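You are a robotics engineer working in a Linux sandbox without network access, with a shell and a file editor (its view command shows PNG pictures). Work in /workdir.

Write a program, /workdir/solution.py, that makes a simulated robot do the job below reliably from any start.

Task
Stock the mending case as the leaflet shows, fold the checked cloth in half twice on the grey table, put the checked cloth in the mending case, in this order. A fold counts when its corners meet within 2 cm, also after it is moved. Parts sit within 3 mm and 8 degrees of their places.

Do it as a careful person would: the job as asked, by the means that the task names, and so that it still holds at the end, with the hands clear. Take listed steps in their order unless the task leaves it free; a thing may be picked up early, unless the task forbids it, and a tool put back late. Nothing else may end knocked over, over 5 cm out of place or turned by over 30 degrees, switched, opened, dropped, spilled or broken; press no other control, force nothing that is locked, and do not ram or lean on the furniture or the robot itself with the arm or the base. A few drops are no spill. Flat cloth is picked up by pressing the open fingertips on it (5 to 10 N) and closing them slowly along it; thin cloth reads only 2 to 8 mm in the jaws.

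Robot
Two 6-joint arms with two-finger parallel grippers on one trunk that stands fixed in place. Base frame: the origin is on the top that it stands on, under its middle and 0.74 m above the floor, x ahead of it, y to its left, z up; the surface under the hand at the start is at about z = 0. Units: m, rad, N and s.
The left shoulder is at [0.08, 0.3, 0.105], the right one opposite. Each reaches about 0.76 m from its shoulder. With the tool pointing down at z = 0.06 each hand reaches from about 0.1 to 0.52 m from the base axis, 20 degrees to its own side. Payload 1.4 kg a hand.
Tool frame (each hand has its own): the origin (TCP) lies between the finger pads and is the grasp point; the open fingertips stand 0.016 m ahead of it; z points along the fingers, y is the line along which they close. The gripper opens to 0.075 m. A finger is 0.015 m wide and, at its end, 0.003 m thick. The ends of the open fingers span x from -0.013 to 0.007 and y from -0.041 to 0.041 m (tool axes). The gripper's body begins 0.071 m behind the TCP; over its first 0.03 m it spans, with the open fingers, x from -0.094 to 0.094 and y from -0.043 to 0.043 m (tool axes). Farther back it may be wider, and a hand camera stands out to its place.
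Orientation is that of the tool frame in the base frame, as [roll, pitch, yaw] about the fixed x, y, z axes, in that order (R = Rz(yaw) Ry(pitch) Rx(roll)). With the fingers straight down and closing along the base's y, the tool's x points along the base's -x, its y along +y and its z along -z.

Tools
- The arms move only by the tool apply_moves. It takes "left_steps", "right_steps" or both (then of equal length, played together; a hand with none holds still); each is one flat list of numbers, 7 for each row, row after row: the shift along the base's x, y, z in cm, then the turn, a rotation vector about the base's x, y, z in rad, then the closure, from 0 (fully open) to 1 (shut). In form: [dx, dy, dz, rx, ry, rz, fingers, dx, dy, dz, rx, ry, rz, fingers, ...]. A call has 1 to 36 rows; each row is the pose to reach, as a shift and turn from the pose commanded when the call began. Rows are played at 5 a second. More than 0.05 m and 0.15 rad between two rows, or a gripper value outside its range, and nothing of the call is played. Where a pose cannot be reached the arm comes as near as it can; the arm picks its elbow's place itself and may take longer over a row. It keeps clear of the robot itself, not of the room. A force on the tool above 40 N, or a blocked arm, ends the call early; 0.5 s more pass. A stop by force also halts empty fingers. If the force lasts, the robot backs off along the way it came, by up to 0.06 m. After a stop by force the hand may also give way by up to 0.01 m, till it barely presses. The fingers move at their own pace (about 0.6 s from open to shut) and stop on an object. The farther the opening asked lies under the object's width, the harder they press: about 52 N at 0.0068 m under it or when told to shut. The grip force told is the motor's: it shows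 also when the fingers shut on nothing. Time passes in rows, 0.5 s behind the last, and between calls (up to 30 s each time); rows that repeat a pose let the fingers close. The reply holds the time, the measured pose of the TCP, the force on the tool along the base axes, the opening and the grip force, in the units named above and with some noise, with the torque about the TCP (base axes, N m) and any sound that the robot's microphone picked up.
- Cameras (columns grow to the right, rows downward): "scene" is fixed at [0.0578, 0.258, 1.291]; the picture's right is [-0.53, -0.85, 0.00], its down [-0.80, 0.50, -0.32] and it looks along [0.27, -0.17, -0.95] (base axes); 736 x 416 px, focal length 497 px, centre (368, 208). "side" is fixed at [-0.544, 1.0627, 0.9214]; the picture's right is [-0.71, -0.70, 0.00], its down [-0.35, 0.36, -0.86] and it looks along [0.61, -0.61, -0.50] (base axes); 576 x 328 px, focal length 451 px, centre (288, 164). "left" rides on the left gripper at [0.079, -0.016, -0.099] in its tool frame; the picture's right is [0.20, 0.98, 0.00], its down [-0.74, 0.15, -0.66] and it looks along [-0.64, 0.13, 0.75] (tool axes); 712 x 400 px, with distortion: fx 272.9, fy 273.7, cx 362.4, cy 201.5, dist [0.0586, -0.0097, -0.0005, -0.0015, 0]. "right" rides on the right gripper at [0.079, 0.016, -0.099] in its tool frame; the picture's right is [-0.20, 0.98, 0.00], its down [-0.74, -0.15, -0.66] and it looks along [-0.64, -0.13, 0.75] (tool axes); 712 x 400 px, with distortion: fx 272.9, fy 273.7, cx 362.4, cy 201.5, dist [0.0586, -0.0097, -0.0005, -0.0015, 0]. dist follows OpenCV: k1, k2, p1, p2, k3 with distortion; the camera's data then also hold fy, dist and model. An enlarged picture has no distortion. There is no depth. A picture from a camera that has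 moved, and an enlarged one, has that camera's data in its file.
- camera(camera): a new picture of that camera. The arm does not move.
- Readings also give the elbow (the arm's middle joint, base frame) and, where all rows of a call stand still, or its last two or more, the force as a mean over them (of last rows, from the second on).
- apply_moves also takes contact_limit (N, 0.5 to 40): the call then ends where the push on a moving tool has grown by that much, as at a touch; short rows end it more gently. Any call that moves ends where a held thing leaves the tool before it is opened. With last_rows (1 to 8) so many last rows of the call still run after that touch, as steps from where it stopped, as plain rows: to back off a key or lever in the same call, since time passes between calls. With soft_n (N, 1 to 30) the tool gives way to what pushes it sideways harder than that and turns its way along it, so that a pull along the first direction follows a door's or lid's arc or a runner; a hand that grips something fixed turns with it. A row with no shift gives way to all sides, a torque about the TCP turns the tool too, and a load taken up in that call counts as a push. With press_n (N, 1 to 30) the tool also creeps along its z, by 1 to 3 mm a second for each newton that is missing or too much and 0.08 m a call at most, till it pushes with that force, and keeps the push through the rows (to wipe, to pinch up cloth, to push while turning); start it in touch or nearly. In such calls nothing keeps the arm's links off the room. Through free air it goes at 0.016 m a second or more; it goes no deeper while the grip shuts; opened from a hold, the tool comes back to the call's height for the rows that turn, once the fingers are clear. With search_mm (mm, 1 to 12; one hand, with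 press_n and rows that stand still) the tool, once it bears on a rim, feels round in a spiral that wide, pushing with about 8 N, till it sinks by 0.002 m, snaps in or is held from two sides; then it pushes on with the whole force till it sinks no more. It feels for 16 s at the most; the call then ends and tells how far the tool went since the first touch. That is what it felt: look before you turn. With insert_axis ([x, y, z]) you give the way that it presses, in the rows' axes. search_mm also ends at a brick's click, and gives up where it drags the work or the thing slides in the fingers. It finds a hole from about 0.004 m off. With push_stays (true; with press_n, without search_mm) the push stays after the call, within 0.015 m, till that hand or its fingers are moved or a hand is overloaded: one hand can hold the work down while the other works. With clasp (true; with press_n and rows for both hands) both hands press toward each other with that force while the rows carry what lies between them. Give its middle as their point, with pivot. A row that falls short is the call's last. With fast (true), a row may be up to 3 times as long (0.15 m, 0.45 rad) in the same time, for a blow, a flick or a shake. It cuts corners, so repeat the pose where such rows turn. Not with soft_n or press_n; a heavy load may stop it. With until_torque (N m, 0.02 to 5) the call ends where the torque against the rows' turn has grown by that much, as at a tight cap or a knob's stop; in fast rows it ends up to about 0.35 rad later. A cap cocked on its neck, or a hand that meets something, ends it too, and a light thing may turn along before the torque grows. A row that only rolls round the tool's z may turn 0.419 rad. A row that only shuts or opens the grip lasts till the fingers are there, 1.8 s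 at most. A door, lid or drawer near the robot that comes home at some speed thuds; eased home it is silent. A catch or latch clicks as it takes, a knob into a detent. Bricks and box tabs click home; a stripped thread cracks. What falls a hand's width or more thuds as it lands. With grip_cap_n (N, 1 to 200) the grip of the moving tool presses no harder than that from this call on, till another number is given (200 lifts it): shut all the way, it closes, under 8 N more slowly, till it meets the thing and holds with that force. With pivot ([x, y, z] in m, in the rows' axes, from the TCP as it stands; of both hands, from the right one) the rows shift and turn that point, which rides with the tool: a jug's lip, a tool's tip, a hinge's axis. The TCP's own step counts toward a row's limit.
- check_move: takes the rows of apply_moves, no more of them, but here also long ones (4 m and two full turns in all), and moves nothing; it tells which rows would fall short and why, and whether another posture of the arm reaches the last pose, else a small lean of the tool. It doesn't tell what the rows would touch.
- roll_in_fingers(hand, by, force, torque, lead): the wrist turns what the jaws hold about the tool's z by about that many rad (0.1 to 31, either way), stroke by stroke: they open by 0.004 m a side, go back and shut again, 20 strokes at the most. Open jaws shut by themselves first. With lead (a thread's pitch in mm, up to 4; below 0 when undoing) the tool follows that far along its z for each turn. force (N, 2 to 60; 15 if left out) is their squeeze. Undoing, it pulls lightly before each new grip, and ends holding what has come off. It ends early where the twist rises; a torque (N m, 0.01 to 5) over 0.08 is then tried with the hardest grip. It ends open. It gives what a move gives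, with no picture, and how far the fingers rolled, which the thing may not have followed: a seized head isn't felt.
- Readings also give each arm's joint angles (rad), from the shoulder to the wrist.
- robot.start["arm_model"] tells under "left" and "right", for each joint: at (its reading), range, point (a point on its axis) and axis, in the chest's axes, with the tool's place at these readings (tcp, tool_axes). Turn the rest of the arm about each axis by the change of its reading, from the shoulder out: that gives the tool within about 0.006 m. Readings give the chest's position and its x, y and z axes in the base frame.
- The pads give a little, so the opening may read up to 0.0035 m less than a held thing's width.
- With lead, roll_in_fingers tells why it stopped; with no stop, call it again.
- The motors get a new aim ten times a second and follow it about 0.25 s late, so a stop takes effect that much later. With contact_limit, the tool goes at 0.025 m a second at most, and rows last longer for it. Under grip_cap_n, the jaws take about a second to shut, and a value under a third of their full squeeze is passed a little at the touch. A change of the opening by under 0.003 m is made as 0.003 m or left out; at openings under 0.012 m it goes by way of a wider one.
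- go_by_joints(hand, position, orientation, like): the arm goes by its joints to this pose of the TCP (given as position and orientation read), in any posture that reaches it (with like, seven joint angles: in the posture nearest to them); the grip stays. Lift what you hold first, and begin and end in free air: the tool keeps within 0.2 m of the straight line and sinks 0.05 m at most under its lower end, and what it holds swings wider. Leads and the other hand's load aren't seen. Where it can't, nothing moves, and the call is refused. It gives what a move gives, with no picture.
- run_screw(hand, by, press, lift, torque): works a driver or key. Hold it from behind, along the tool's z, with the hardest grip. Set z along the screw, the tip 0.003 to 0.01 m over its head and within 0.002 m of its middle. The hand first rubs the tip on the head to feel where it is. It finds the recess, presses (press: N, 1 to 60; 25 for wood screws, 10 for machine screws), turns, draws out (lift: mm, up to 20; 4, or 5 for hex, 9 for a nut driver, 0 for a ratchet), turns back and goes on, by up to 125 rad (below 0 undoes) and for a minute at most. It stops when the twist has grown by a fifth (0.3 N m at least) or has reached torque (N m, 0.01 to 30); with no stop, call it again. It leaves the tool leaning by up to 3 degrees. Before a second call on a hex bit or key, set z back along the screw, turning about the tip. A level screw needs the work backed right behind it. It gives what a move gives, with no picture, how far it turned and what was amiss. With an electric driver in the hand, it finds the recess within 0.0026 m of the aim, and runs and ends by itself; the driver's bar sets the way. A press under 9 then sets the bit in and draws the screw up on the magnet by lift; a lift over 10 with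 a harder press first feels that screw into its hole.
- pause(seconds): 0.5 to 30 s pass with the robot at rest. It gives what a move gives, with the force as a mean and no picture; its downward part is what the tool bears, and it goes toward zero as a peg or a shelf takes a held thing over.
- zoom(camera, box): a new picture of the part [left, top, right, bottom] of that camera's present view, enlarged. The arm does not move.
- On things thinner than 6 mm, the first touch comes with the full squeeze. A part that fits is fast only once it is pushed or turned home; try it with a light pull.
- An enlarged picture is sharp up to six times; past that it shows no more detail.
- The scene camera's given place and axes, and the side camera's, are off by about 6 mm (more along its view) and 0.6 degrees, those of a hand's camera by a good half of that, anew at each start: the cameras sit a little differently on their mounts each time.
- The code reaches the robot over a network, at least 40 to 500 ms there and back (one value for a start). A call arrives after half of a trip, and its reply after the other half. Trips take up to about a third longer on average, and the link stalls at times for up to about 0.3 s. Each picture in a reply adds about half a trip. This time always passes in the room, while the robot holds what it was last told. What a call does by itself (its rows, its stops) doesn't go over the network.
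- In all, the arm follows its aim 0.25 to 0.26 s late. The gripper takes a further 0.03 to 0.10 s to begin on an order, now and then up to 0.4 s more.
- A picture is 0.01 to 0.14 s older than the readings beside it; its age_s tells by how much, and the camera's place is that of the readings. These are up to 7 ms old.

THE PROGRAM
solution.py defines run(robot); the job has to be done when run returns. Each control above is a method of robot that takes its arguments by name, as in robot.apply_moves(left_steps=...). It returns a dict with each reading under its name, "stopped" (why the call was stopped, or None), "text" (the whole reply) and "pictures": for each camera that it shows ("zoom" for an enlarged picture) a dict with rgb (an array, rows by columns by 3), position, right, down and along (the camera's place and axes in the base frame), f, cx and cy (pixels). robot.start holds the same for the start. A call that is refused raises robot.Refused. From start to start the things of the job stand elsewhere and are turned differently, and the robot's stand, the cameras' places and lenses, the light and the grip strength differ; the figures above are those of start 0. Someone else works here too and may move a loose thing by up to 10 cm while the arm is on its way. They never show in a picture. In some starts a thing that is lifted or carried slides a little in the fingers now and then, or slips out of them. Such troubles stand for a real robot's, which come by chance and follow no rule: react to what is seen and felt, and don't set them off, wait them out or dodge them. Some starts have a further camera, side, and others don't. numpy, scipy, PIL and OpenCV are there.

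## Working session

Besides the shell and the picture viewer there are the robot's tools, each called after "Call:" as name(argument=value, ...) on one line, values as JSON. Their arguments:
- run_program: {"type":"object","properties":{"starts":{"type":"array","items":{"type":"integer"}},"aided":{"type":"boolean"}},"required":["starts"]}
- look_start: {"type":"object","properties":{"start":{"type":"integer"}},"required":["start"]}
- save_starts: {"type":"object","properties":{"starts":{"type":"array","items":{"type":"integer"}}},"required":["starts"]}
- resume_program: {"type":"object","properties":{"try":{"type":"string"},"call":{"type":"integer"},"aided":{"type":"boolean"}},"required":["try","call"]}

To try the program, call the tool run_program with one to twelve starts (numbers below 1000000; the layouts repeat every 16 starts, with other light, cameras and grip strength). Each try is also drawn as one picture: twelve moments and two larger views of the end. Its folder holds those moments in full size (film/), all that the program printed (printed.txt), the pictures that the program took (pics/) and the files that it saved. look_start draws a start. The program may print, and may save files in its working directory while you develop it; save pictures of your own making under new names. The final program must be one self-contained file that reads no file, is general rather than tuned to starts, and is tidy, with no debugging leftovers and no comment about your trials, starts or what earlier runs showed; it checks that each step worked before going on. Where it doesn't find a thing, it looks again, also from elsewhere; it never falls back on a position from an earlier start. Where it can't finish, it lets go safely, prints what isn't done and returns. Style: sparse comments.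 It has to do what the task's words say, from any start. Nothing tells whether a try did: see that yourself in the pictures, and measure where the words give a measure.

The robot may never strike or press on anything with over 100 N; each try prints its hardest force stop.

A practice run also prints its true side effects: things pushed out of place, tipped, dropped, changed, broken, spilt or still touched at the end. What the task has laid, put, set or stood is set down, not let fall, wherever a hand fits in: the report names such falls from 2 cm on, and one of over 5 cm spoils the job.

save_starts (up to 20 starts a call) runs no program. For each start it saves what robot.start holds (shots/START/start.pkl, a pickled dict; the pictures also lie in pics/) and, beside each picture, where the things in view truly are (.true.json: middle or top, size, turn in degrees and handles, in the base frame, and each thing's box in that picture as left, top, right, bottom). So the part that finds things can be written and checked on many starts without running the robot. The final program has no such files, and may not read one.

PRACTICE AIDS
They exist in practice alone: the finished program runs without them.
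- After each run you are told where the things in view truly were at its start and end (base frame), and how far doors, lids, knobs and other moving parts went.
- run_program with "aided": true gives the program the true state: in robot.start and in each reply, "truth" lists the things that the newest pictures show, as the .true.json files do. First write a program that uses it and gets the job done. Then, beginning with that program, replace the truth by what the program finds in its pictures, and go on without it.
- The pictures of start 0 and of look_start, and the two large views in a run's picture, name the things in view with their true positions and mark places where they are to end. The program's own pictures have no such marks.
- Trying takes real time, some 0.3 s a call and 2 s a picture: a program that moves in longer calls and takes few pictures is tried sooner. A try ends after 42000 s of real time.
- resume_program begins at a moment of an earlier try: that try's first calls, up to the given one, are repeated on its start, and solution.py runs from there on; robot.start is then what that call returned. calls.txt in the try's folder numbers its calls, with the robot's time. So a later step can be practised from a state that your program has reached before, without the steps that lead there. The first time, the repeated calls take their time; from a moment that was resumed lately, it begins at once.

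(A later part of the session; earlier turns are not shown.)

```bash
cd /workdir && cat > t137.py <<'EOF'
from land import *
X_,Y_,out=pickle.load(open('v/rect.pkl','rb')); out=[o for o in out if o['M']<40 and 'q' in o]
T0=np.array([o['t'] for o in out]); wrap=lambda p:(p+16.65)%33.3-16.65
def centre(d): return np.angle(np.exp(1j*PI*d/16.65).mean())*16.65/PI
def cv(F,y,lam=1e-3):
    F=np.c_[(F-F.mean(0))/F.std(0),np.ones(len(F))]; H=F@np.linalg.solve(F.T@F+lam*np.eye(F.shape[1]),F.T); return (y-H@y)/(1-np.diag(H))
def edge(s,ok,x0,x1):
    tab=np.median(s[(Y_<-.06)&ok&(X_>.04)]) if ((Y_<-.06)&ok&(X_>.04)).any() else 0
    b=(s>tab+.25)&ok&(X_>x0-.02)&(X_<x1+.02); x,y=X_[b],Y_[b]; best=None
    for m in np.arange(-.2,.8,.03):
        c=np.percentile(y-m*(x-(x0+x1)/2),1)
        if best is None or c>best[0]: best=c,m
    return best
R={}
for c in 'rpq':
    W=np.array([wave(*o[c],X_,Y_,.055,-.008,.018,.009,0) for o in out]); V=np.array([wave(*o[c],X_,Y_,.055,.0,.012,.018,1,np.arange(-.3,.9,.05)) for o in out])
    ph=W[:,0]+55; c0=centre(ph-T0[:,0]); u=wrap(ph-c0+20.5)-20.5; uu=T0[:,0]+wrap(u-T0[:,0]); vv=wrap(V[:,0]-centre(V[:,0]))
    print(c,'c0 %.1f'%c0,'wraps',[(o['name'],round(a),round(b)) for o,a,b in zip(out,u,T0[:,0]) if abs(a-b)>16.65])
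    E=[]
    for o in out:
        s,ok=o[c]; y0,m=edge(s,ok,.05,.11); d=Y_-y0-m*(X_-.08); w=wave(s,ok,X_,d,.08,.005,.022,.003,0,np.array([0.]),np.arange(.7,1.4,.03)); E.append([y0*1000,m,w[0]+80,w[2],w[3]])
    E=np.array(E); E[np.isnan(E)]=0; c3=centre(E[:,2]-T0[:,1]); e3=T0[:,1]+wrap(E[:,2]-c3-T0[:,1]); print(' edge phase sd %.1f'%(e3-T0[:,1]).std(),c3)
    f=dict(u=uu,T=W[:,1],S=W[:,2],v=vv,vT=V[:,1],vS=V[:,2],y0=E[:,0],m=E[:,1],e=wrap(E[:,2]-c3-(.6*uu-14))+.6*uu,gap=np.array([o['gap'] for o in out]),z=np.array([o[c+'tip'][2] for o in out]))
    R[c]=f|dict(raw=u)
    for ks in ('u','u T','u S','u v','u vT','u y0','u m','u e','u gap','u z','u T S','u e m','u e y0 S',' '.join(f)):
        F=np.array([f[k] for k in ks.split()]).T; print('  ',ks,*['%.1f'%cv(F,y).std() for y in (T0[:,0],T0[:,1],T0[:,:2].mean(1),np.array([o['F'][0,1] for o in out]))],end=';')
    print()
pickle.dump((R,T0,[o['name'] for o in out],np.array([o['F'] for o in out])),open('v/feat.pkl','wb'))
EOF
python3 t137.py
```

```text
r c0 14.3 wraps [('176/429', -24, -3), ('177/504', -10, -42), ('181/405', -4, -32), ('181/414', -6, -43), ('183/0', -5, -38), ('185/517', -29, -50), ('185/518', -7, -43)]
 edge phase sd 3.9 12.8857095637541
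   u 4.0 7.6 4.8 6.0;   u T 4.1 7.6 4.9 6.1;   u S 4.1 7.4 4.8 6.1;   u v 4.0 7.4 4.8 6.1;   u vT 3.9 7.5 4.9 6.0;   u y0 3.9 7.6 4.9 5.7;   u m 3.9 7.3 4.8 6.0;   u e 4.0 6.7 4.5 6.1;   u gap 4.0 7.6 4.9 5.9;   u z 3.9 7.6 4.8 6.1;   u T S 4.3 7.5 4.9 6.2;   u e m 4.0 6.6 4.6 6.1;   u e y0 S 4.1 6.7 4.6 5.9;   u T S v vT vS y0 m e gap z 4.3 7.0 4.7 5.9;
p c0 9.5 wraps [('176/429', -22, -3), ('177/504', -6, -42), ('185/517', -26, -50), ('185/518', -6, -43)]
 edge phase sd 4.6 7.861881020080787
   u 4.4 7.8 5.3 6.1;   u T 4.5 7.9 5.3 6.1;   u S 4.5 7.7 5.2 6.2;   u v 4.4 7.7 5.3 5.8;   u vT 4.4 7.4 5.2 6.1;   u y0 4.4 7.8 5.3 5.8;   u m 4.3 7.6 5.3 6.1;   u e 4.4 7.7 5.3 6.2;   u gap 4.4 7.9 5.3 5.9;   u z 4.4 7.8 5.3 6.2;   u T S 4.6 7.7 5.3 6.2;   u e m 4.3 7.6 5.4 6.1;   u e y0 S 4.4 7.6 5.3 5.9;   u T S v vT vS y0 m e gap z 4.6 7.4 5.4 5.9;
q c0 10.1 wraps [('176/429', -24, -3), ('177/504', -6, -42), ('181/414', -4, -43), ('185/517', -25, -50), ('185/518', -5, -43)]
 edge phase sd 5.2 10.222392297090044
   u 4.7 7.8 5.3 6.1;   u T 4.7 7.8 5.4 6.1;   u S 4.8 7.8 5.3 6.1;   u v 4.8 7.7 5.3 6.1;   u vT 4.7 7.6 5.4 6.2;   u y0 4.7 7.7 5.4 5.9;   u m 4.8 6.9 5.1 6.2;   u e 4.8 6.7 5.0 6.2;   u gap 4.7 7.8 5.4 6.0;   u z 4.8 7.8 5.4 6.2;   u T S 4.7 7.8 5.4 6.1;   u e m 4.8 6.5 5.0 6.2;   u e y0 S 4.9 6.7 5.1 5.9;   u T S v vT vS y0 m e gap z 4.8 6.9 5.2 6.2;
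```

```bash
cd /workdir && sed -i "s/R\[c\]=f|dict(raw=u)/R[c]=f|dict(raw=u,eraw=wrap(E[:,2]-c3+26)-26,eq=E[:,4],eS=E[:,3])/" t137.py && python3 t137.py >/dev/null; cat > t138.py <<'EOF'
import pickle,numpy as np
R,T0,names,F=pickle.load(open('v/feat.pkl','rb')); wrap=lambda p:(p+16.65)%33.3-16.65
rng=np.random.default_rng(0); noise=np.zeros((40,1,4,3)); noise[:,0,0]=[3,0,0]+rng.normal(size=(40,3))*[2.5,2.5,1.5]; noise[:,0,3]=[1.5,3,0]+rng.normal(size=(40,3))*[2,2,1.5]
def rate(d,sel=slice(None),soft=True):
    G=F.copy(); G[:,0,0]+=d; G[:,3,0]+=d; G=G[sel]+noise; M=np.linalg.norm(G[:,:,None]-G[:,:,:,None],axis=-1).max((-1,-2)); return (M<=20).mean()
best=lambda d,sel=slice(None):max((round(rate(d+s,sel),2),s) for s in range(-4,8))
new=np.array([n[:3]>='183' for n in names])
print('none',best(0*T0[:,0]),best(0*T0[:,0],new),'perfect',best(-(T0[:,0]+T0[:,1])/2-23.1))
for c in 'rpq':
    u,e=R[c]['raw']+20.5,R[c]['eraw']+26
    e2=wrap(e-.5*u)+.5*u
    print(c,'u',*[best(-k*u) for k in (.5,.75,1)],'u+e',*[best(-a*u-b*e2) for a,b in((.5,.3),(.5,.5),(.4,.5))],'new',best(-.5*u-.5*e2,new))
c='r'; u,e=R[c]['raw'],R[c]['eraw']
for i in np.nonzero((abs(e-T0[:,1])>9)|(abs(u-T0[:,0])>9))[0]: print(names[i],'u %.0f/%.0f e %.0f/%.0f'%(u[i],T0[i,0],e[i],T0[i,1]),*['%s %.2f'%(k,R[c][k][i]) for k in ('m','y0','vT','S','eS','gap')])
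EOF
python3 t138.py | sed 's/np.float64//g'
```

```text
none ((0.64), 0) ((0.62), 2) perfect ((0.77), 2)
r u ((0.72), 0) ((0.72), 1) ((0.7), 1) u+e ((0.72), 2) ((0.71), 2) ((0.72), 1) new ((0.69), 3)
p u ((0.72), 1) ((0.75), 1) ((0.75), 1) u+e ((0.75), 0) ((0.74), 2) ((0.74), 1) new ((0.74), 3)
q u ((0.72), 1) ((0.73), 1) ((0.72), 0) u+e ((0.73), 1) ((0.71), 1) ((0.72), 0) new ((0.69), 2)
171/2 u -12/-17 e -39/-9 m 0.01 y0 -42.08 vT 0.15 S 1.00 eS 0.85 gap 2.20
173/45 u -22/-25 e -12/-26 m 0.07 y0 -47.44 vT -0.10 S 1.12 eS 1.12 gap 2.60
174/15 u -32/-20 e -28/-30 m 0.19 y0 -27.70 vT 0.70 S 1.28 eS 0.70 gap 2.80
176/429 u -24/-3 e -32/-31 m 0.19 y0 -34.99 vT -0.00 S 1.16 eS 0.79 gap 2.60
177/504 u -10/-42 e -19/-49 m 0.19 y0 -39.84 vT 0.15 S 1.04 eS 0.88 gap 2.50
178/0 u -17/-6 e -30/-33 m 0.10 y0 -33.80 vT 0.45 S 0.60 eS 0.79 gap 2.40
178/2 u -5/-9 e -41/-14 m 0.04 y0 -40.59 vT 0.15 S 1.12 eS 0.88 gap 2.20
180/403 u -29/-15 e -24/-20 m 0.10 y0 -49.84 vT 0.50 S 0.84 eS 0.97 gap 2.10
180/410 u -28/-25 e -40/-28 m 0.25 y0 -38.15 vT 0.05 S 1.04 eS 0.70 gap 3.40
180/415 u -14/-18 e -14/-26 m 0.19 y0 -31.78 vT 0.35 S 1.28 eS 1.09 gap 3.20
181/405 u -4/-32 e -25/-31 m -0.05 y0 -43.48 vT 0.10 S 0.88 eS 0.79 gap 3.20
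181/406 u -36/-40 e -18/-49 m 0.07 y0 -35.14 vT 0.25 S 1.04 eS 0.97 gap 2.90
181/410 u -24/-23 e -25/-52 m 0.16 y0 -45.17 vT 0.35 S 1.04 eS 0.91 gap 3.40
181/414 u -6/-43 e -28/-33 m 0.10 y0 -40.71 vT 0.05 S 1.00 eS 0.76 gap 3.30
183/0 u -5/-38 e -30/-31 m 0.01 y0 -40.07 vT 0.15 S 0.92 eS 0.76 gap 2.90
183/13 u -26/-33 e -20/-50 m 0.34 y0 -21.43 vT 0.25 S 1.08 eS 1.06 gap 2.60
183/415 u -30/-33 e -9/-42 m 0.22 y0 -23.61 vT 0.30 S 0.88 eS 0.88 gap 2.70
184/401 u -27/-20 e -35/-19 m 0.01 y0 -50.22 vT 0.10 S 1.04 eS 0.85 gap 2.00
184/406 u -11/-21 e -36/-34 m 0.16 y0 -46.64 vT 0.45 S 0.88 eS 0.73 gap 2.50
185/517 u -29/-50 e -27/-25 m 0.31 y0 -10.17 vT 0.30 S 1.04 eS 0.91 gap 3.00
185/518 u -7/-43 e -42/-45 m 0.19 y0 -33.88 vT 0.20 S 0.92 eS 0.79 gap 2.90
```

```bash
cd /workdir && cat t125.py; cat f13.py
```

```text
import f18,numpy as np,sys
np.set_printoptions(precision=1,suppress=True,linewidth=200)
D=f18.load(sys.argv[1])
for key in ('fold','end'):
    E=np.array([d[key] for d in D if d[key] is not None and d['end'] is not None]); E=E[np.abs(E).max((1,2))<45]
    M=lambda E:np.linalg.norm(E[:,:,None]-E[:,None],axis=-1).max((1,2))
    ok=lambda E:round(100*(M(E)<=20).mean())
    print(key,len(E),'median',np.median(E,0).ravel(),'\n sd',E.std(0).ravel()); print(' now',ok(E),'xy',ok(E*[1,1,0]),'z*.6',ok(E*[1,1,.6]))
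    P=np.linalg.norm(E[:,:,None]-E[:,None],axis=-1); print(' pairs>20 (0,3,2,1)\n',(P>20).mean(0)*100)
    print(' ring',100*(np.max([P[:,0,1],P[:,1,2],P[:,2,3],P[:,3,0]],0)<=20).mean())
    F=E.copy(); F[:,2:,:2]=0; print(' no 1-2 spread',ok(F))
    F=E.copy(); F[:,:,:2]-=np.median(E,0)[:,:2]; print(' all centred',ok(F))
    F=E.copy(); F[:,:2,:2]-=E[:,:2,:2].mean(1,keepdims=True); print(' no common',ok(F))
    F=E.copy(); F[:,:2,0]-=E[:,:2,0].mean(1,keepdims=True); print(' no common x',ok(F))
    F=E.copy(); F[:,:2,:2]=E[:,:2,:2].mean(1,keepdims=True); print(' no split',ok(F))
    best=max((np.mean(1/(1+np.exp((M(E+np.array([[x,y,0],[x,y,0],[0,0,0],[0,0,0]]))-20)/1.5))),x,y) for x in range(-8,9) for y in range(-8,9)); print(' best shift',best,np.mean(1/(1+np.exp((M(E)-20)/1.5))))
"""f13.py REGEX [v]: corner offsets after fold 2 and at the end, and the best common shift"""
import sys,os,re,numpy as np
R=[];N=[]
def last(t):
    m=re.findall(r'@\S+ 3:(\S+) 2:(\S+) 1:(\S+) \| max (\d+)',re.findall(r'cloth .*max.*',t)[-1])
    if not m or not m[-1][0]: return None
    d=np.array([[0,0,0]]+[[float(x) for x in w.split(',')] for w in m[-1][:3]]); return d-d[2:].mean(0)
M=lambda d:np.linalg.norm(d[...,:,None,:]-d[...,None,:,:],axis=-1).max((-1,-2))
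for r in sorted(os.listdir('runs')):
    if not re.match(sys.argv[1],r) or not os.path.exists(f'runs/{r}/log.txt'): continue
    t=open(f'runs/{r}/log.txt').read()
    if 'STATE fold2' not in t: print(r,'no fold'); continue
    a=last(t[:t.index('STATE fold2')]); b=last(t) if 'overhang' in t else None
    if a is None or M(a)>33: print(r,'gross'); continue
    R.append([a,a*np.nan if b is None else b[:,[1,0,2]]*[-1,1,1]]); N.append(r)
R=np.array(R); np.set_printoptions(precision=1,suppress=True)
if len(sys.argv)>2:
  for n,r in zip(N,R): print(n.replace('_start','/'),*[' '.join(','.join('%d'%x for x in c) for c in d[:3].round())+' M%d |'%M(d) for d in r if not np.isnan(d).any()])
for k in (0,1):
    A=R[~np.isnan(R[:,k,0,0]),k]
    if len(A): print(len(A),'mean',*A.mean(0)[:3],'sd',*A.std(0)[:3],'M',*np.sort(M(A)).astype(int))
def loss(s):
    B=R.copy(); B[:,:,:2,:2]+=s; m=np.nanmax(M(B),1); return (1/(1+np.exp((20-m)/1.5))).mean()
S=[(x,y) for x in range(-8,9) for y in range(-8,9)]; s=min(S,key=loss); print('soft fail %.2f, with shift'%loss((0,0)),s,'%.2f'%loss(s))
```

```bash
cd /workdir && cat > t139.py <<'EOF'
import pickle,numpy as np
np.set_printoptions(precision=1,suppress=True,linewidth=200)
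R,T0,names,F=pickle.load(open('v/feat.pkl','rb')); wrap=lambda p:(p+16.65)%33.3-16.65
A={a['name']:a for a in pickle.load(open('v/land2.pkl','rb'))}
ok=np.array([A[n]['end'] is not None and abs(A[n]['end']).max()<45 for n in names]); E=np.array([A[n]['end'][:,[1,0,2]]*[-1,1,1] for n,k in zip(names,ok) if k]); Fo=np.array([A[n]['fold'] for n,k in zip(names,ok) if k]); nm=np.array(names)[ok]
M=lambda G:np.linalg.norm(G[:,:,None]-G[:,None],axis=-1).max((1,2))
def moved(d,y=0): G=E.copy(); G[:,:2,0]+=np.reshape(d,(-1,1)); G[:,:2,1]+=np.reshape(y,(-1,1)); return G
soft=lambda G:np.mean(1/(1+np.exp((M(G)-20)/.8)))
best=lambda d,y=0:max((round(float(soft(moved(d+s,y+t))),2),s,t) for s in range(-6,8) for t in range(-5,5))
print(len(E),'none',best(0),'perfect x',best(-E[:,:2,0].mean(1)),'perfect xy',best(-E[:,:2,0].mean(1),-E[:,:2,1].mean(1)),'fold x',best(-Fo[:,:2,0].mean(1)),'fold xy',best(-Fo[:,:2,0].mean(1),-Fo[:,:2,1].mean(1)))
print('stow change',(E-Fo).mean(0)[:3].ravel(),(E-Fo).std(0)[:3].ravel())
for c in 'rpq':
    u,e=R[c]['raw'][ok]+20.5,R[c]['eraw'][ok]+26; e2=wrap(e-.5*u)+.5*u
    print(c,'u',*[best(-k*u) for k in (.5,.75,1)],'u+e',*[best(-a*u-b*e2) for a,b in((.5,.3),(.5,.5),(.4,.5))])
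u=R['p']['raw'][ok]+20.5; b=best(-.75*u); G=moved(-.75*u+b[1],b[2]); print(G.mean(0)[:3].ravel(),G.std(0)[:3].ravel())
for i in np.argsort(M(G)):
    if M(G)[i]>19.5: print(nm[i],'%.0f'%M(G)[i],*[','.join('%d'%x for x in c.round()) for c in G[i,:3]],'| stow',*[','.join('%d'%x for x in c.round()) for c in (E-Fo)[i,:2]],'u%.0f'%u[i])
EOF
python3 t139.py
```

```text
124 none (0.68, -2, 1) perfect x (0.85, 1, 1) perfect xy (0.9, 2, 3) fold x (0.84, -2, 0) fold xy (0.89, -2, 2)
stow change [ 2.5 -2.3  0.4  1.6  3.2  0.   0.2  1.8  0.1] [4.  5.4 1.8 2.4 2.8 2.1 1.5 0.9 0.4]
r u (0.74, 2, 0) (0.75, 2, 0) (0.71, 2, 1) u+e (0.75, 2, 1) (0.73, 3, 1) (0.74, 2, 1)
p u (0.76, 0, 0) (0.78, 1, 1) (0.77, 2, 1) u+e (0.77, 2, 1) (0.78, 1, 1) (0.78, 1, 0)
q u (0.75, 0, 1) (0.76, 2, 1) (0.75, 2, 0) u+e (0.76, 1, 1) (0.75, 2, 1) (0.76, 1, 0)
[ 2.3  0.7 10.9 -4.2  3.4  8.5 -2.6  1.5  0.4] [6.5 6.6 2.8 7.3 5.3 3.1 2.2 1.6 0.4]
171/45 20 3,2,18 -4,10,10 -5,2,0 | stow 2,4,-1 2,4,0 u3
175/462 20 4,-4,16 4,0,9 -4,4,0 | stow 8,-6,4 2,0,0 u-10
178/13 20 15,-7,8 -2,3,6 2,2,0 | stow 0,-11,-2 2,2,-2 u6
175/451 20 3,-11,8 -7,6,6 1,-1,0 | stow -1,-10,-2 2,6,0 u-1
185/511 20 -13,-2,14 -16,-4,2 -2,0,0 | stow -5,-2,0 -5,5,2 u-3
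176/429 20 13,0,14 -6,8,12 -2,0,0 | stow -8,-2,4 1,2,0 u-2
181/412 20 10,-6,12 1,-2,8 -4,2,0 | stow 5,-2,0 1,0,0 u3
179/109 21 -7,11,9 -13,9,9 -3,0,1 | stow 4,2,2 0,6,0 u-2
184/0 21 -2,12,14 -9,9,12 -2,2,0 | stow -4,-2,0 0,6,-2 u-6
181/403 21 7,-10,6 -4,8,6 2,2,0 | stow -4,-14,-7 0,4,-4 u10
184/406 21 -1,-8,18 -15,2,7 -2,4,0 | stow 4,4,0 4,8,2 u7
185/520 21 7,-14,10 -5,3,6 1,3,0 | stow -6,-14,-4 2,2,-5 u3
175/430 21 17,-4,9 13,6,4 2,4,0 | stow 10,-14,0 10,-4,-4 u4
178/6 22 -4,14,8 0,6,12 -2,4,0 | stow -2,3,0 0,4,-1 u-6
177/502 22 7,0,16 4,-11,2 -8,4,0 | stow 7,-6,3 -1,0,2 u1
181/408 22 -2,-9,11 -10,-11,12 0,-5,0 | stow -4,2,1 -2,2,3 u5
180/401 23 15,0,13 4,2,13 -4,2,1 | stow 12,0,2 4,4,3 u0
183/13 24 -8,-8,12 -22,6,4 0,-2,0 | stow -3,-6,0 0,8,2 u-4
171/2 24 3,-10,18 6,-5,8 -4,4,0 | stow 4,1,4 0,-3,-2 u10
181/401 24 11,-16,9 6,-7,5 -2,3,0 | stow -1,-8,-1 2,0,-3 u1
177/506 25 -8,7,12 -22,-1,2 -4,-1,0 | stow -2,-11,1 2,1,3 u0
184/401 25 4,2,18 10,22,6 -4,1,0 | stow 2,2,0 8,0,0 u-6
180/410 26 -5,5,12 -7,16,10 -4,5,0 | stow -2,-1,2 0,1,-2 u-9
178/0 26 16,-8,8 -9,0,8 0,4,0 | stow 6,-6,-2 8,2,0 u8
176/322 28 9,-18,14 -4,-13,8 -4,2,0 | stow 2,-2,2 -2,2,4 u4
185/518 28 -27,6,2 -25,7,1 0,1,1 | stow 0,3,-1 3,7,0 u14
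177/509 31 2,-7,8 -26,6,12 -2,-1,1 | stow -2,-17,0 4,3,2 u10
181/410 34 6,0,10 -24,14,4 -4,4,0 | stow 4,2,0 2,16,4 u-2
177/504 43 -31,0,9 -38,6,7 -4,2,0 | stow 0,-2,1 0,2,2 u14
```

```bash
cd /workdir && cat > t140.py <<'EOF'
exec(open('t139.py').read().split("print(len(E)")[0])
gap=R['p']['gap']; uu=R['p']['u']; 
for i in np.argsort(uu):
    if not -31<uu[i]<-11: print(names[i],'u %.0f %.0f %.0f T %.0f %.0f gap %.1f'%(R['q']['u'][i],uu[i],R['r']['u'][i],*T0[i,:2],gap[i]),*['%s %.2f'%(k,R['p'][k][i]) for k in ('m','vT','S')])
g=gap[ok]
for c in ('p','pq','pr'):
  for k in (0,8,14):
    pri=-k*(g-2.65); u=np.mean([wrap(R[x]['raw'][ok]+20.5-pri)+pri for x in c],0)
    e=np.mean([wrap(R[x]['eraw'][ok]+26-.7*u+2)+.7*u-2 for x in c],0)
    print(c,k,'u',*[best(-k*u) for k in (.6,.8,1)],'u+e',*[best(-a*u-b*e) for a,b in((.6,.25),(.6,.4),(.5,.5))])
EOF
python3 t140.py
```

```text
185/517 u -59 -59 -62 T -50 -25 gap 3.0 m 0.37 vT 0.30 S 1.08
185/518 u -38 -40 -40 T -43 -45 gap 2.9 m 0.22 vT 0.20 S 0.96
177/504 u -39 -40 -43 T -42 -49 gap 2.5 m 0.22 vT 0.15 S 1.08
183/0 u -36 -36 -38 T -38 -31 gap 2.9 m 0.19 vT 0.20 S 1.00
181/414 u -37 -36 -39 T -43 -33 gap 3.3 m 0.07 vT 0.05 S 1.04
171/6 u -35 -35 -37 T -37 -27 gap 3.2 m 0.13 vT 0.10 S 1.04
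181/406 u -28 -34 -36 T -40 -49 gap 2.9 m 0.31 vT 0.30 S 1.08
183/406 u -32 -33 -35 T -34 -22 gap 3.4 m 0.19 vT 0.20 S 1.08
173/77 u -33 -33 -31 T -31 -36 gap 3.2 m 0.01 vT 0.25 S 1.08
181/405 u -33 -32 -38 T -32 -31 gap 3.2 m 0.01 vT 0.15 S 0.92
178/77 u -33 -32 -35 T -30 -28 gap 2.2 m 0.28 vT 0.35 S 1.04
183/415 u -30 -31 -30 T -33 -42 gap 2.7 m 0.22 vT 0.30 S 0.96
175/408 u -10 -11 -10 T -12 -18 gap 2.6 m 0.07 vT 0.15 S 1.12
177/509 u -10 -11 -8 T -4 -40 gap 2.7 m 0.22 vT 0.50 S 1.04
171/2 u -10 -10 -12 T -17 -9 gap 2.2 m -0.02 vT 0.20 S 1.08
185/516 u -11 -10 -7 T -8 -17 gap 2.4 m 0.10 vT 0.20 S 1.16
181/403 u -15 -10 -9 T -6 -21 gap 2.7 m 0.28 vT 0.40 S 1.08
180/415 u -11 -10 -14 T -18 -26 gap 3.2 m 0.19 vT 0.45 S 1.24
185/514 u -9 -9 -6 T -7 -17 gap 2.6 m 0.10 vT 0.25 S 1.16
174/324 u -9 -8 -10 T -13 -16 gap 2.6 m 0.07 vT 0.20 S 1.16
179/2 u -9 -8 -7 T -13 -19 gap 2.8 m 0.22 vT 0.35 S 1.04
178/2 u -6 -7 -5 T -9 -14 gap 2.2 m 0.07 vT 0.20 S 1.12
175/468 u -6 -6 -5 T -6 -29 gap 2.4 m 0.25 vT 0.35 S 1.08
176/429 u 10 11 10 T -3 -31 gap 2.6 m 0.16 vT 0.20 S 1.08
p 0 u (0.77, 1, 1) (0.78, 2, 0) (0.77, 2, 1) u+e (0.78, 2, 0) (0.79, 1, 0) (0.79, 1, 0)
p 8 u (0.77, 1, 1) (0.78, 2, 0) (0.77, 2, 1) u+e (0.78, 2, 0) (0.79, 1, 0) (0.79, 1, 0)
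p 14 u (0.76, 0, 0) (0.77, 1, 0) (0.76, 2, 0) u+e (0.77, 1, 1) (0.77, 2, 1) (0.77, 2, 1)
pq 0 u (0.76, 1, 1) (0.77, 1, 1) (0.76, 2, 0) u+e (0.77, 1, 1) (0.77, 1, 1) (0.77, 1, 1)
pq 8 u (0.78, 1, 1) (0.79, 2, 1) (0.78, 2, 1) u+e (0.79, 2, 1) (0.79, 2, 1) (0.79, 2, 1)
pq 14 u (0.76, 1, 0) (0.77, 1, 1) (0.76, 2, 0) u+e (0.77, 1, 1) (0.77, 2, 1) (0.77, 1, 1)
pr 0 u (0.76, 1, 1) (0.76, 2, 1) (0.74, 2, 1) u+e (0.77, 1, 1) (0.77, 2, 0) (0.77, 2, 0)
pr 8 u (0.78, 1, 0) (0.78, 2, 0) (0.76, 2, 1) u+e (0.79, 1, 0) (0.79, 1, 0) (0.78, 2, 1)
pr 14 u (0.77, 1, 0) (0.77, 2, 0) (0.75, 2, 0) u+e (0.78, 1, 0) (0.78, 1, 0) (0.77, 2, 1)
```

```bash
cd /workdir && cat > t141.py <<'EOF'
from land import *
xs=np.arange(-.06,.18,.002); ys=np.arange(-.07,.1,.002); X_,Y_=np.meshgrid(xs,ys); R=[]
wrap=lambda p:(p+16.65)%33.3-16.65
for a in A:
    if a['end'] is None or abs(a['end']).max()>40: continue
    tp,back,inw,tool=hand_frame(a,a['r']); im,ok=rect(load(a['s']),tp*[1,1,0]+.012*Z,back,inw,xs,ys); dn=a['N']['down'][-1]
    w=[wave(shade(im),ok,X_,Y_,x,.0,.012,.016,1,np.arange(-.4,.41,.04),np.arange(.9,1.2,.05)) for x in (.05,.08)]
    E=a['end'][:,[1,0,2]]*[-1,1,1]; p=a['N']['pressed'][-1]
    R.append([w[0][0],w[0][1],w[1][0],w[1][1],(dn[5]-dn[1:3].mean(0))@inw,(p[0]-p[5])[1],a['fold'][0,1],a['fold'][1,1],E[0,1],E[1,1],E[:2,1].mean()])
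R=np.array(R); np.save('v/R.npy',R)
for k in (0,2):
    S=R[np.isfinite(R[:,k])]; c=np.angle(np.exp(1j*PI*S[:,k]/16.65).mean())*16.65/PI; v=wrap(S[:,k]-c); print(len(S),'v sd',v.std(),'tip',S[:,4].mean(),S[:,4].std(),'raw',S[:,6:].std(0))
    for F in ([v],[S[:,4]],[v,S[:,4]],[v,S[:,k+1],S[:,4]]):
        F=np.array(F+[v*0+1]).T; b=np.linalg.lstsq(F,S[:,6:],rcond=None)[0]; print((S[:,6:]-F@b).std(0).round(1),b[:-1,-1].round(2))
EOF
python3 t141.py
```

```text
78 v sd 7.375950349630055 tip 35.08964306331357 4.058176583697841 raw [5.8931 4.8772 6.4007 5.3644 4.9698]
[5.7 4.9 6.4 5.4 5. ] [0.04]
[5.8 4.7 6.3 5.3 4.9] [0.23]
[5.4 4.7 6.3 5.2 4.8] [0.1  0.29]
[5.4 4.7 6.  5.2 4.7] [ 0.13 -8.67  0.39]
104 v sd 7.317973839817388 tip 35.53299735647273 3.8745054545411923 raw [5.4477 4.5149 6.348  4.999  4.7875]
[5.3 4.5 6.3 5.  4.8] [-0.06]
[5.3 4.3 6.2 4.9 4.6] [0.31]
[5.1 4.3 6.2 4.8 4.6] [-0.01  0.3 ]
[4.9 4.3 5.8 4.7 4.3] [  0.06 -17.35   0.51]
```

```bash
cd /workdir && sed -n 1,12p src/7_cloth.py; grep -n "^def \|^class " src/7_cloth.py; grep -n "^def find_corner" -A24 src/7_cloth.py | cut -d- -f2-; grep -n "^def tint" -A4 src/2_vision.py;  grep -n "^def lookup" -A6 src/*.py
```

```text
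# -------------------------------------------------------- seeing the cloth

CLOTH, LAYER = .333, .00105


def cloth_evidence(views, points, doubt=.2, favour=1):
    """Above zero where the views show blue at the points, below zero where they show none. Near views count more."""
    points, evidence = points + 2 * LAYER * Z, np.zeros(points.shape[:-1])
    for view in views:
        pixels, weight = view.project(points), view.eye[2] / ((points - view.eye) ** 2).sum(-1)
8:def cloth_evidence(views, points, doubt=.2, favour=1):
17:class Sheet:
69:def find_sheet(views, room, direction):
88:def find_corner(views, guess, along, across, reach=.03):
112:def squeeze(rig, poses, opening, shut=.001, cap=200):
126:class Fold:
242:class FirstFold(Fold):
294:class SecondFold(Fold):
401:def astride(corner, lean, inward, height, gap):
407:class Folder:
88:def find_corner(views, guess, along, across, reach=.03):
    """The corner near the guess from which the cloth extends along and across; None if there is none."""
    for outside, inside, step, turns in ((reach + .02, reach + .04, .002, span(.24, .06)), (.032, .06, .0008, span(.15, .025))):
        steps = np.arange(-outside, inside, step)
        fits = []
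        for turn in turns:
            axes = np.array([along, across]) @ rot(turn * Z).T
            evidence = cloth_evidence(views, guess + grid(steps, steps) @ axes, .08).reshape(len(steps), -1) * step ** 2
            sums = evidence[::-1, ::-1].cumsum(0).cumsum(1)[::-1, ::-1]
            offset = steps[[*np.unravel_index(sums.argmax(), sums.shape)]] - step / 2
            fits.append((sums.max() - evidence.clip(0).sum(), (evidence > 0).sum() * step ** 2, offset, axes))
        _, area, offset, (along, across) = max(fits, key=lambda fit: fit[0])
        if area < .0004 or offset.min() < .006 - outside:
            return None
        guess = guess + offset @ [along, across]
    return guess


# ----------------------------------------------------------------- folding

PEAK_FORCE, PIN_FORCE = 18, 3.5
T = {}  #D


def squeeze(rig, poses, opening, shut=.001, cap=200):
41:def tint(rgb):
42-    return np.log((rgb[..., ::2] + 3) / (rgb[..., 1:2] + 3))
43-
44-
45-def grey_of(rgb):
src/2_vision.py:33:def lookup(image, pixels):
src/2_vision.py-34-    spots = pixels.reshape(-1, 2).astype(np.float32)
src/2_vision.py-35-    padded = np.vstack([spots, np.zeros((1024 - len(spots) % 1024, 2), np.float32)])
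src/2_vision.py-36-    values = cv2.remap(image, padded.reshape(-1, 1024, 2), None, cv2.INTER_LINEAR,
src/2_vision.py-37-                       borderMode=cv2.BORDER_REPLICATE)
src/2_vision.py-38-    return values.reshape(len(padded), -1)[:len(spots)].reshape(pixels.shape[:-1] + image.shape[2:])
src/2_vision.py-39-
```

```bash
cd /workdir && cat > e.py <<'EOF'
from ed import *
sub('7_cloth.py', "CLOTH, LAYER = .333, .00105\n", "CLOTH, LAYER = .333, .00105\nCHECK = CLOTH / 20\n")
sub('7_cloth.py', """    return guess


# ----------------------------------------------------------------- folding""", """    return guess


def stripe_phase(view, spot, along):
    \"\"\"The phase at the spot of the stripes that cross this direction, as a unit complex number; 0 if none show.\"\"\"
    offsets = grid(span(.046, .002), span(.022, .002))
    pixels = view.project(spot + offsets @ [along, np.cross(Z, along)])
    weights = np.exp(-norm(offsets / [.018, .009]) ** 2 / 2) * view.shows(pixels) + 1e-9
    shades = lookup(view.tints[1] - view.tints[0], pixels)
    turns, scales = grid(np.arange(-.8, .41, .04), np.arange(.8, 1.3, .04)).T
    waves = np.exp(1j * PI / CHECK * offsets @ (scales * [np.cos(turns), np.sin(turns)]))
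    fits = weights * (shades - np.average(shades, weights=weights)) @ waves / weights.sum()
    best = fits[abs(fits).argmax()]
    return best / abs(best) if abs(best) > .04 else 0


# ----------------------------------------------------------------- folding""")
EOF
python3 e.py; cat > t142.py <<'EOF'
from land import *
import f18,re
R=[]
for a in A:
    n=len(a['N']['pull']); t=target(a); z=[]
    V=[v for v in runviews(a['name'].replace('/','_start')) if v['n']<a['r']['n'] and v['camera'][0]=='r' and 'see_corners' in v['who']]
    for k in range(-n,0):
        tp,back,inw,_=hand_frame(a,V[k],'pull',k); z.append(stripe_phase(load(V[k]),flat(tp)+.055*back-.008*inw+.016*Z,back))
    ly=[]
    for m,st,k in ((V[-n-1],'low',-1),(V[-n],'pull',-n)):
        tp,back,inw,_=hand_frame(a,m,st,k); C=a['N'][st][k][1:3]/1000; c=C[(C@back).argmin()]
        ly.append(stripe_phase(load(m),c+CHECK*back+.025*inw,back))
    R.append((a['name'],t,z,ly,float(a['gap'][-1][1])))
pickle.dump(R,open('v/ph.pkl','wb'))
EOF
python3 t142.py; cat > t143.py <<'EOF'
import pickle,numpy as np
R=pickle.load(open('v/ph.pkl','rb')); T=np.array([r[1] for r in R]); mm=lambda z:np.angle(z)*16.65/np.pi
def sp(z): c=z.mean(); e=mm(z/c); return 'c %.1f sd %.1f max %.0f zeros %d'%(mm(c),e.std(),abs(e).max(),(z==0).sum())
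for nm,f in (('first',lambda z:z[0]),('second',lambda z:z[1]),('last',lambda z:z[-1]),('two',lambda z:sum(z[:2])),('all',sum)): print(nm,sp(np.array([f(r[2]) for r in R])*np.exp(-1j*np.pi*T[:,0]/16.65)))
for k in (0,1): print('lying',sp(np.array([r[3][k] for r in R])))
z=np.array([sum(r[2]) for r in R]); print(np.sort(mm(-z)).round().astype(int))
EOF
python3 t143.py
```

```text
first c -10.9 sd 5.8 max 15 zeros 0
second c -11.2 sd 5.3 max 16 zeros 0
last c -12.1 sd 4.4 max 14 zeros 0
two c -11.1 sd 5.5 max 15 zeros 0
all c -11.4 sd 4.7 max 13 zeros 0
lying c -14.6 sd 2.1 max 11 zeros 0
lying c -11.7 sd 1.9 max 10 zeros 0
[-17 -16 -16 -16 -16 -16 -15 -15 -15 -15 -15 -15 -15 -14 -14 -14 -14 -14
 -14 -14 -14 -14 -14 -14 -14 -14 -14 -14 -13 -13 -13 -13 -13 -12 -12 -12
 -12 -12 -12 -12 -11 -11 -11 -11 -11 -11 -11 -11 -11 -11 -10 -10 -10 -10
 -10 -10 -10 -10 -10 -10  -9  -9  -9  -8  -8  -8  -8  -8  -8  -7  -7  -7
  -7  -7  -6  -6  -6  -5  -5  -4  -4  -4  -2  -1  -1   0   1   4   4   5
   5   6   6   6   7   7   7   8   8   8   8   8  10  11  11  11  11  12
  12  12  12  12  12  12  12  13  14  14  14  14  14  15  15  15  16  16
  16  16  16]
```

```bash
cd /workdir && cat > e.py <<'EOF'
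from ed import *
between('7_cloth.py', "    def pull_to_end(self):", "    def make(self, beside):\n        self.take_up()\n        self.go(self.LIFT)", '''    def shortfall(self, sign):
        """How much less cloth than usual lies beyond the right fingers, as the stripes behind them tell."""
        right = self.rig.right
        spot = flat(tip(right.tool)) - .055 * self.onward - .008 * self.inward(right) + .016 * Z
        expected = 6 * (2.5 * LAYER - right.gap)
        phase = sign * stripe_phase(right.look(), spot, -self.onward) / np.exp(1j * PI * expected / CHECK)
        return expected + np.angle(phase + 1e-9) * CHECK / PI

    def pull_to_end(self):
        """Pull level, so that the new fold rolls on, and return where to land.

        An upper half that tows the lower one is lifted off it.
        """
        right, onward, sign = self.rig.right, -.055, None
        for _ in range(7):
            self.settle(onward, .021, self.TILT)
            before = self.corners[right]
            with suppress(Trouble):
                self.track_lying_end()
            if sign is None:
                second_stripe = self.corners[right] - .02 * self.onward + .025 * self.inward(right)
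                sign = -np.sign(stripe_phase(right.look(), second_stripe + 2 * LAYER * Z, -self.onward).real)
            landing = self.LANDING + .85 * self.shortfall(sign)
            towed = (self.corners[right] - before) @ self.onward
            onward -= towed
            dev('NOTE roll', onward * 1000, towed * 1000, 'landing', landing * 1000, sign); dev_now(self.rig, 'pull')  #D
            if onward > landing - .004:
                break
            onward = min(onward + .02, landing)
            if towed > .009:
                self.go((-.058, .075, self.TILT), (-.048, .055, self.TILT), (min(onward, -.036), .033, self.TILT))
        return landing

''')
sub('7_cloth.py', """        self.pull_to_end()
        self.settle(self.LANDING, .01, self.TILT)""", """        landing = self.pull_to_end()
        self.settle(landing, .01, self.TILT)""")
sub('7_cloth.py', "self.stroke_open(self.LANDING)", "self.stroke_open(landing)")
sub('7_cloth.py', "TILT, LANDING = .35, -.022\n", "TILT, LANDING = .35, -.0225\n")
EOF
python3 e.py; grep -n "def make" -A4 src/7_cloth.py | tail -7; for s in 510 511 517; do ./lg 185_start$s | sed -n '/STATE ready2/,/STATE fold2/p' | grep "now \(lift\|high\|low\|down\)\|roll\|reach\|aside\|sheet\|TROU" | cut -c1-250 | sed 's/F \[.*can://'; done
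```

```text
278-        self.go((.01, .27, .8), (.01, .34, 1.1), (.01, .34, 1.1))
--
384:    def make(self, beside):
385-        self.take_up()
386-        self.go(self.LIFT)
387-        held = np.mean([*self.corners.values()], 0)
388-        middle = held + (.28 + .1 * min(self.onward[1], 0) - held[0]) / self.onward[0] * self.onward
592 970s NOTE aside -11.9 0.2285
593 970s now lift 396,118,100 128,20,1 121,26,3 400,104,110 | 362,229,78 391,127,91
595 974s now high 435,126,177 230,50,1 223,55,3 434,112,186 | 409,242,167 435,135,169
597 978s now low 351,110,82 235,51,1 228,55,3 350,98,93 | 326,224,78 351,118,72
604 989s NOTE roll -62.0 7.0
609 997s NOTE roll -50.9 8.9
614 1006s NOTE roll -39.8 8.9
616 1008s move l 13 [192.5 199.7 38.3]  row 3 (row 3: the arm would meet the robot's body; short by 0.006 m a
619 1012s NOTE roll -37.0 15.0
622 1017s move l 13 [189.5 204.1 49.4]  row 1 (row 1: the arm would meet the robot's body; short by 0.004 m an
622 1017s TROUBLE the left arm fell short [('persist', 2549), ('fold_twice', 2436), ('fold', 2428), ('make', 2247), ('pull_to_end', 2217), ('settle', 2097), ('settle', 1176), ('quiver', 1172), ('follo
628 1025s move l 7 [190.3 202.5 62.9]  row 5 (row 5: the arm would meet the robot's body; short by 0.012 m a
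640 1045s cloth sheet [260. 134.] -1.49 [178. 174.] 0.91 | @188,51 3:-8,-4,-1 2:7,-6,-8 1:15,-9,-8 | max 24 0.023 0.27
652 1072s slide [0.422 0.1315 0. ] -0.0873 left [0.31 0.13 0.47 0.13] expect sheet [411. 132.] -1.49 [178. 174.] 0.91
655 1077s cloth sheet [418. 127.] -1.50 [178. 175.] 0.91 | @344,45 3:-7,-4,-2 2:7,-6,-8 1:15,-9,-8 | max 23 0.023 0.27
693 1134s cloth sheet [464. -147.] 1.43 [179. 172.] 0.93 | @376,-207 3:-13,11,0 2:-8,10,-10 1:-1,11,-11 | max 17 0.034 0.28
701 1148s slide [0.4392 -0.1437 0. ] 0.1284 right [0.43 -0.13 0.41 -0.13] expect sheet [451. -145.] 1.50 [179. 172.] 0.93
704 1152s cloth sheet [445. -144.] 1.54 [179. 171.] 0.93 | @365,-214 3:-14,9,-1 2:-8,10,-10 1:-2,12,-11 | max 16 0.033 0.27
585 879s NOTE aside -22.8 0.2221
586 879s now lift 403,113,79 140,37,1 138,39,5 400,101,96 | 362,234,78 393,139,85
588 882s now high 445,120,157 253,69,2 252,70,5 434,109,171 | 411,246,166 435,146,159
590 886s now low 362,102,73 250,69,2 250,70,4 347,93,87 | 327,228,79 352,127,72
597 896s NOTE roll -55.0 -0.0306
602 904s NOTE roll -37.2 2.2441
607 911s NOTE roll -20.0 -2.0497
611 918s now down 271,80,14 250,69,1 250,69,4 259,73,30 | 239,207,16 260,107,13
648 964s cloth sheet [310. 178.] 0.30 [169. 172.] 0.89 | @261,80 3:-3,-8,-14 2:11,1,-12 1:12,2,-14 | max 18 0.035 0.26
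605 927s NOTE aside -6.9 0.2211
606 927s now lift 401,106,98 136,29,1 130,35,2 401,99,99 | 363,224,77 395,122,89
608 931s now high 436,114,170 248,69,1 242,75,2 436,107,170 | 412,237,167 435,131,162
610 935s now low 354,97,82 247,70,1 241,76,2 355,90,83 | 328,216,80 353,112,72
617 945s NOTE roll -51.2 -3.8
622 953s NOTE roll -30.7 -0.5905
627 960s NOTE roll -22.0 -0.0104
631 968s now down 267,83,26 250,59,1 244,62,2 267,77,27 | 242,204,16 266,98,16
677 1028s cloth sheet [291. 172.] 0.45 [179. 178.] 0.87 | @254,74 3:27,-8,-6 2:24,-12,-13 1:30,-14,-14 | max 35 0.04 0.26
```

```bash
cd /workdir && cat > e.py <<'EOF'
from ed import *
sub('7_cloth.py', "(.28 + .1 * min(self.onward[1], 0) - held[0])", "(.28 - held[0])")
sub('7_cloth.py', "right, onward, sign = self.rig.right, -.055, None", "right, onward, towed, sign = self.rig.right, -.055, 0, None")
sub('7_cloth.py', """            towed = (self.corners[right] - before) @ self.onward
            onward -= towed
            dev('NOTE roll', onward * 1000, towed * 1000,""", """            moved = (self.corners[right] - before) @ self.onward
            onward, towed = onward - moved, towed + moved
            dev('NOTE roll', onward * 1000, moved * 1000,""")
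sub('7_cloth.py', """            if towed > .009:
                self.go((-.058, .075, self.TILT), (-.048, .055, self.TILT), (min(onward, -.036), .033, self.TILT))
""", """            if towed > .011:
                self.go((-.058, .075, self.TILT), (-.048, .055, self.TILT), (min(onward, -.036), .033, self.TILT))
                towed = 0
""")
EOF
python3 e.py
python3 bx.py x/var.py x/c20.py && timeout 560 python3 -u mock.py 6 | grep -v TIGHT | tail -3; grep "roll" log.txt | head
```

```text
2750 lines
68 150s  slide [0.2404 0.135  0.    ] -1.3508 left right [0.32 0.3  0.41 0.19] [0.32 0.06 0.18 0.14] expect sheet [296. 167.] -1.27 [166. 333.] 1.00
83 182s  slide [0.2404 0.135  0.    ] -0.0795 left right [0.41 0.2  0.36 0.16] [0.18 0.13 0.12 0.11] expect sheet [249. 139.] -1.34 [166. 333.] 1.00
109 245s  CRASH AttributeError("'NoneType' object has no attribute 'project'") [('run', 2739), ('persist', 2580), ('fold_twice', 2467), ('fold', 2459), ('make', 2278), ('pull_to_end', 2248), ('stripe_phase', 19grep: log.txt: No such file or directory
```

```bash
cd /workdir && grep -n "find_corner\|cloth_evidence" mock.py | cut -c1-250
```

```text
26:    G['find_corner']=lambda v,g,*a,**k:g; G['dev_now']=lambda *a:None; G['save_state']=lambda *a:None; G['true_corners']=lambda r:None
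36:    G['find_sheet']=fs; G['fit_checks']=lambda v,c,s,r:(1,c[:3,3],c[:3,:2].T); G['margin']=lambda *a:np.random.rand()*.025; G['cloth_evidence']=lambda v,p:-np.ones(len(p))
```

```bash
cd /workdir && sed -i "26s/$/; G['stripe_phase']=lambda *a:complex(-1,.5)/" mock.py && timeout 560 python3 -u mock.py 6 | grep -v TIGHT | tail -2 | cut -c1-150
```

```text
209 445s  TROUBLE the folded cloth is not where it was seen [('persist', 2580), ('stow', 2553), ('draw_in', 2524), ('pinch_peak', 2485)]
211 445s  CRASH Trouble('the folded cloth is not where it was seen') [('run', 2749), ('persist', 2585), ('persist', 2580), ('stow', 2553), ('draw_in',
```

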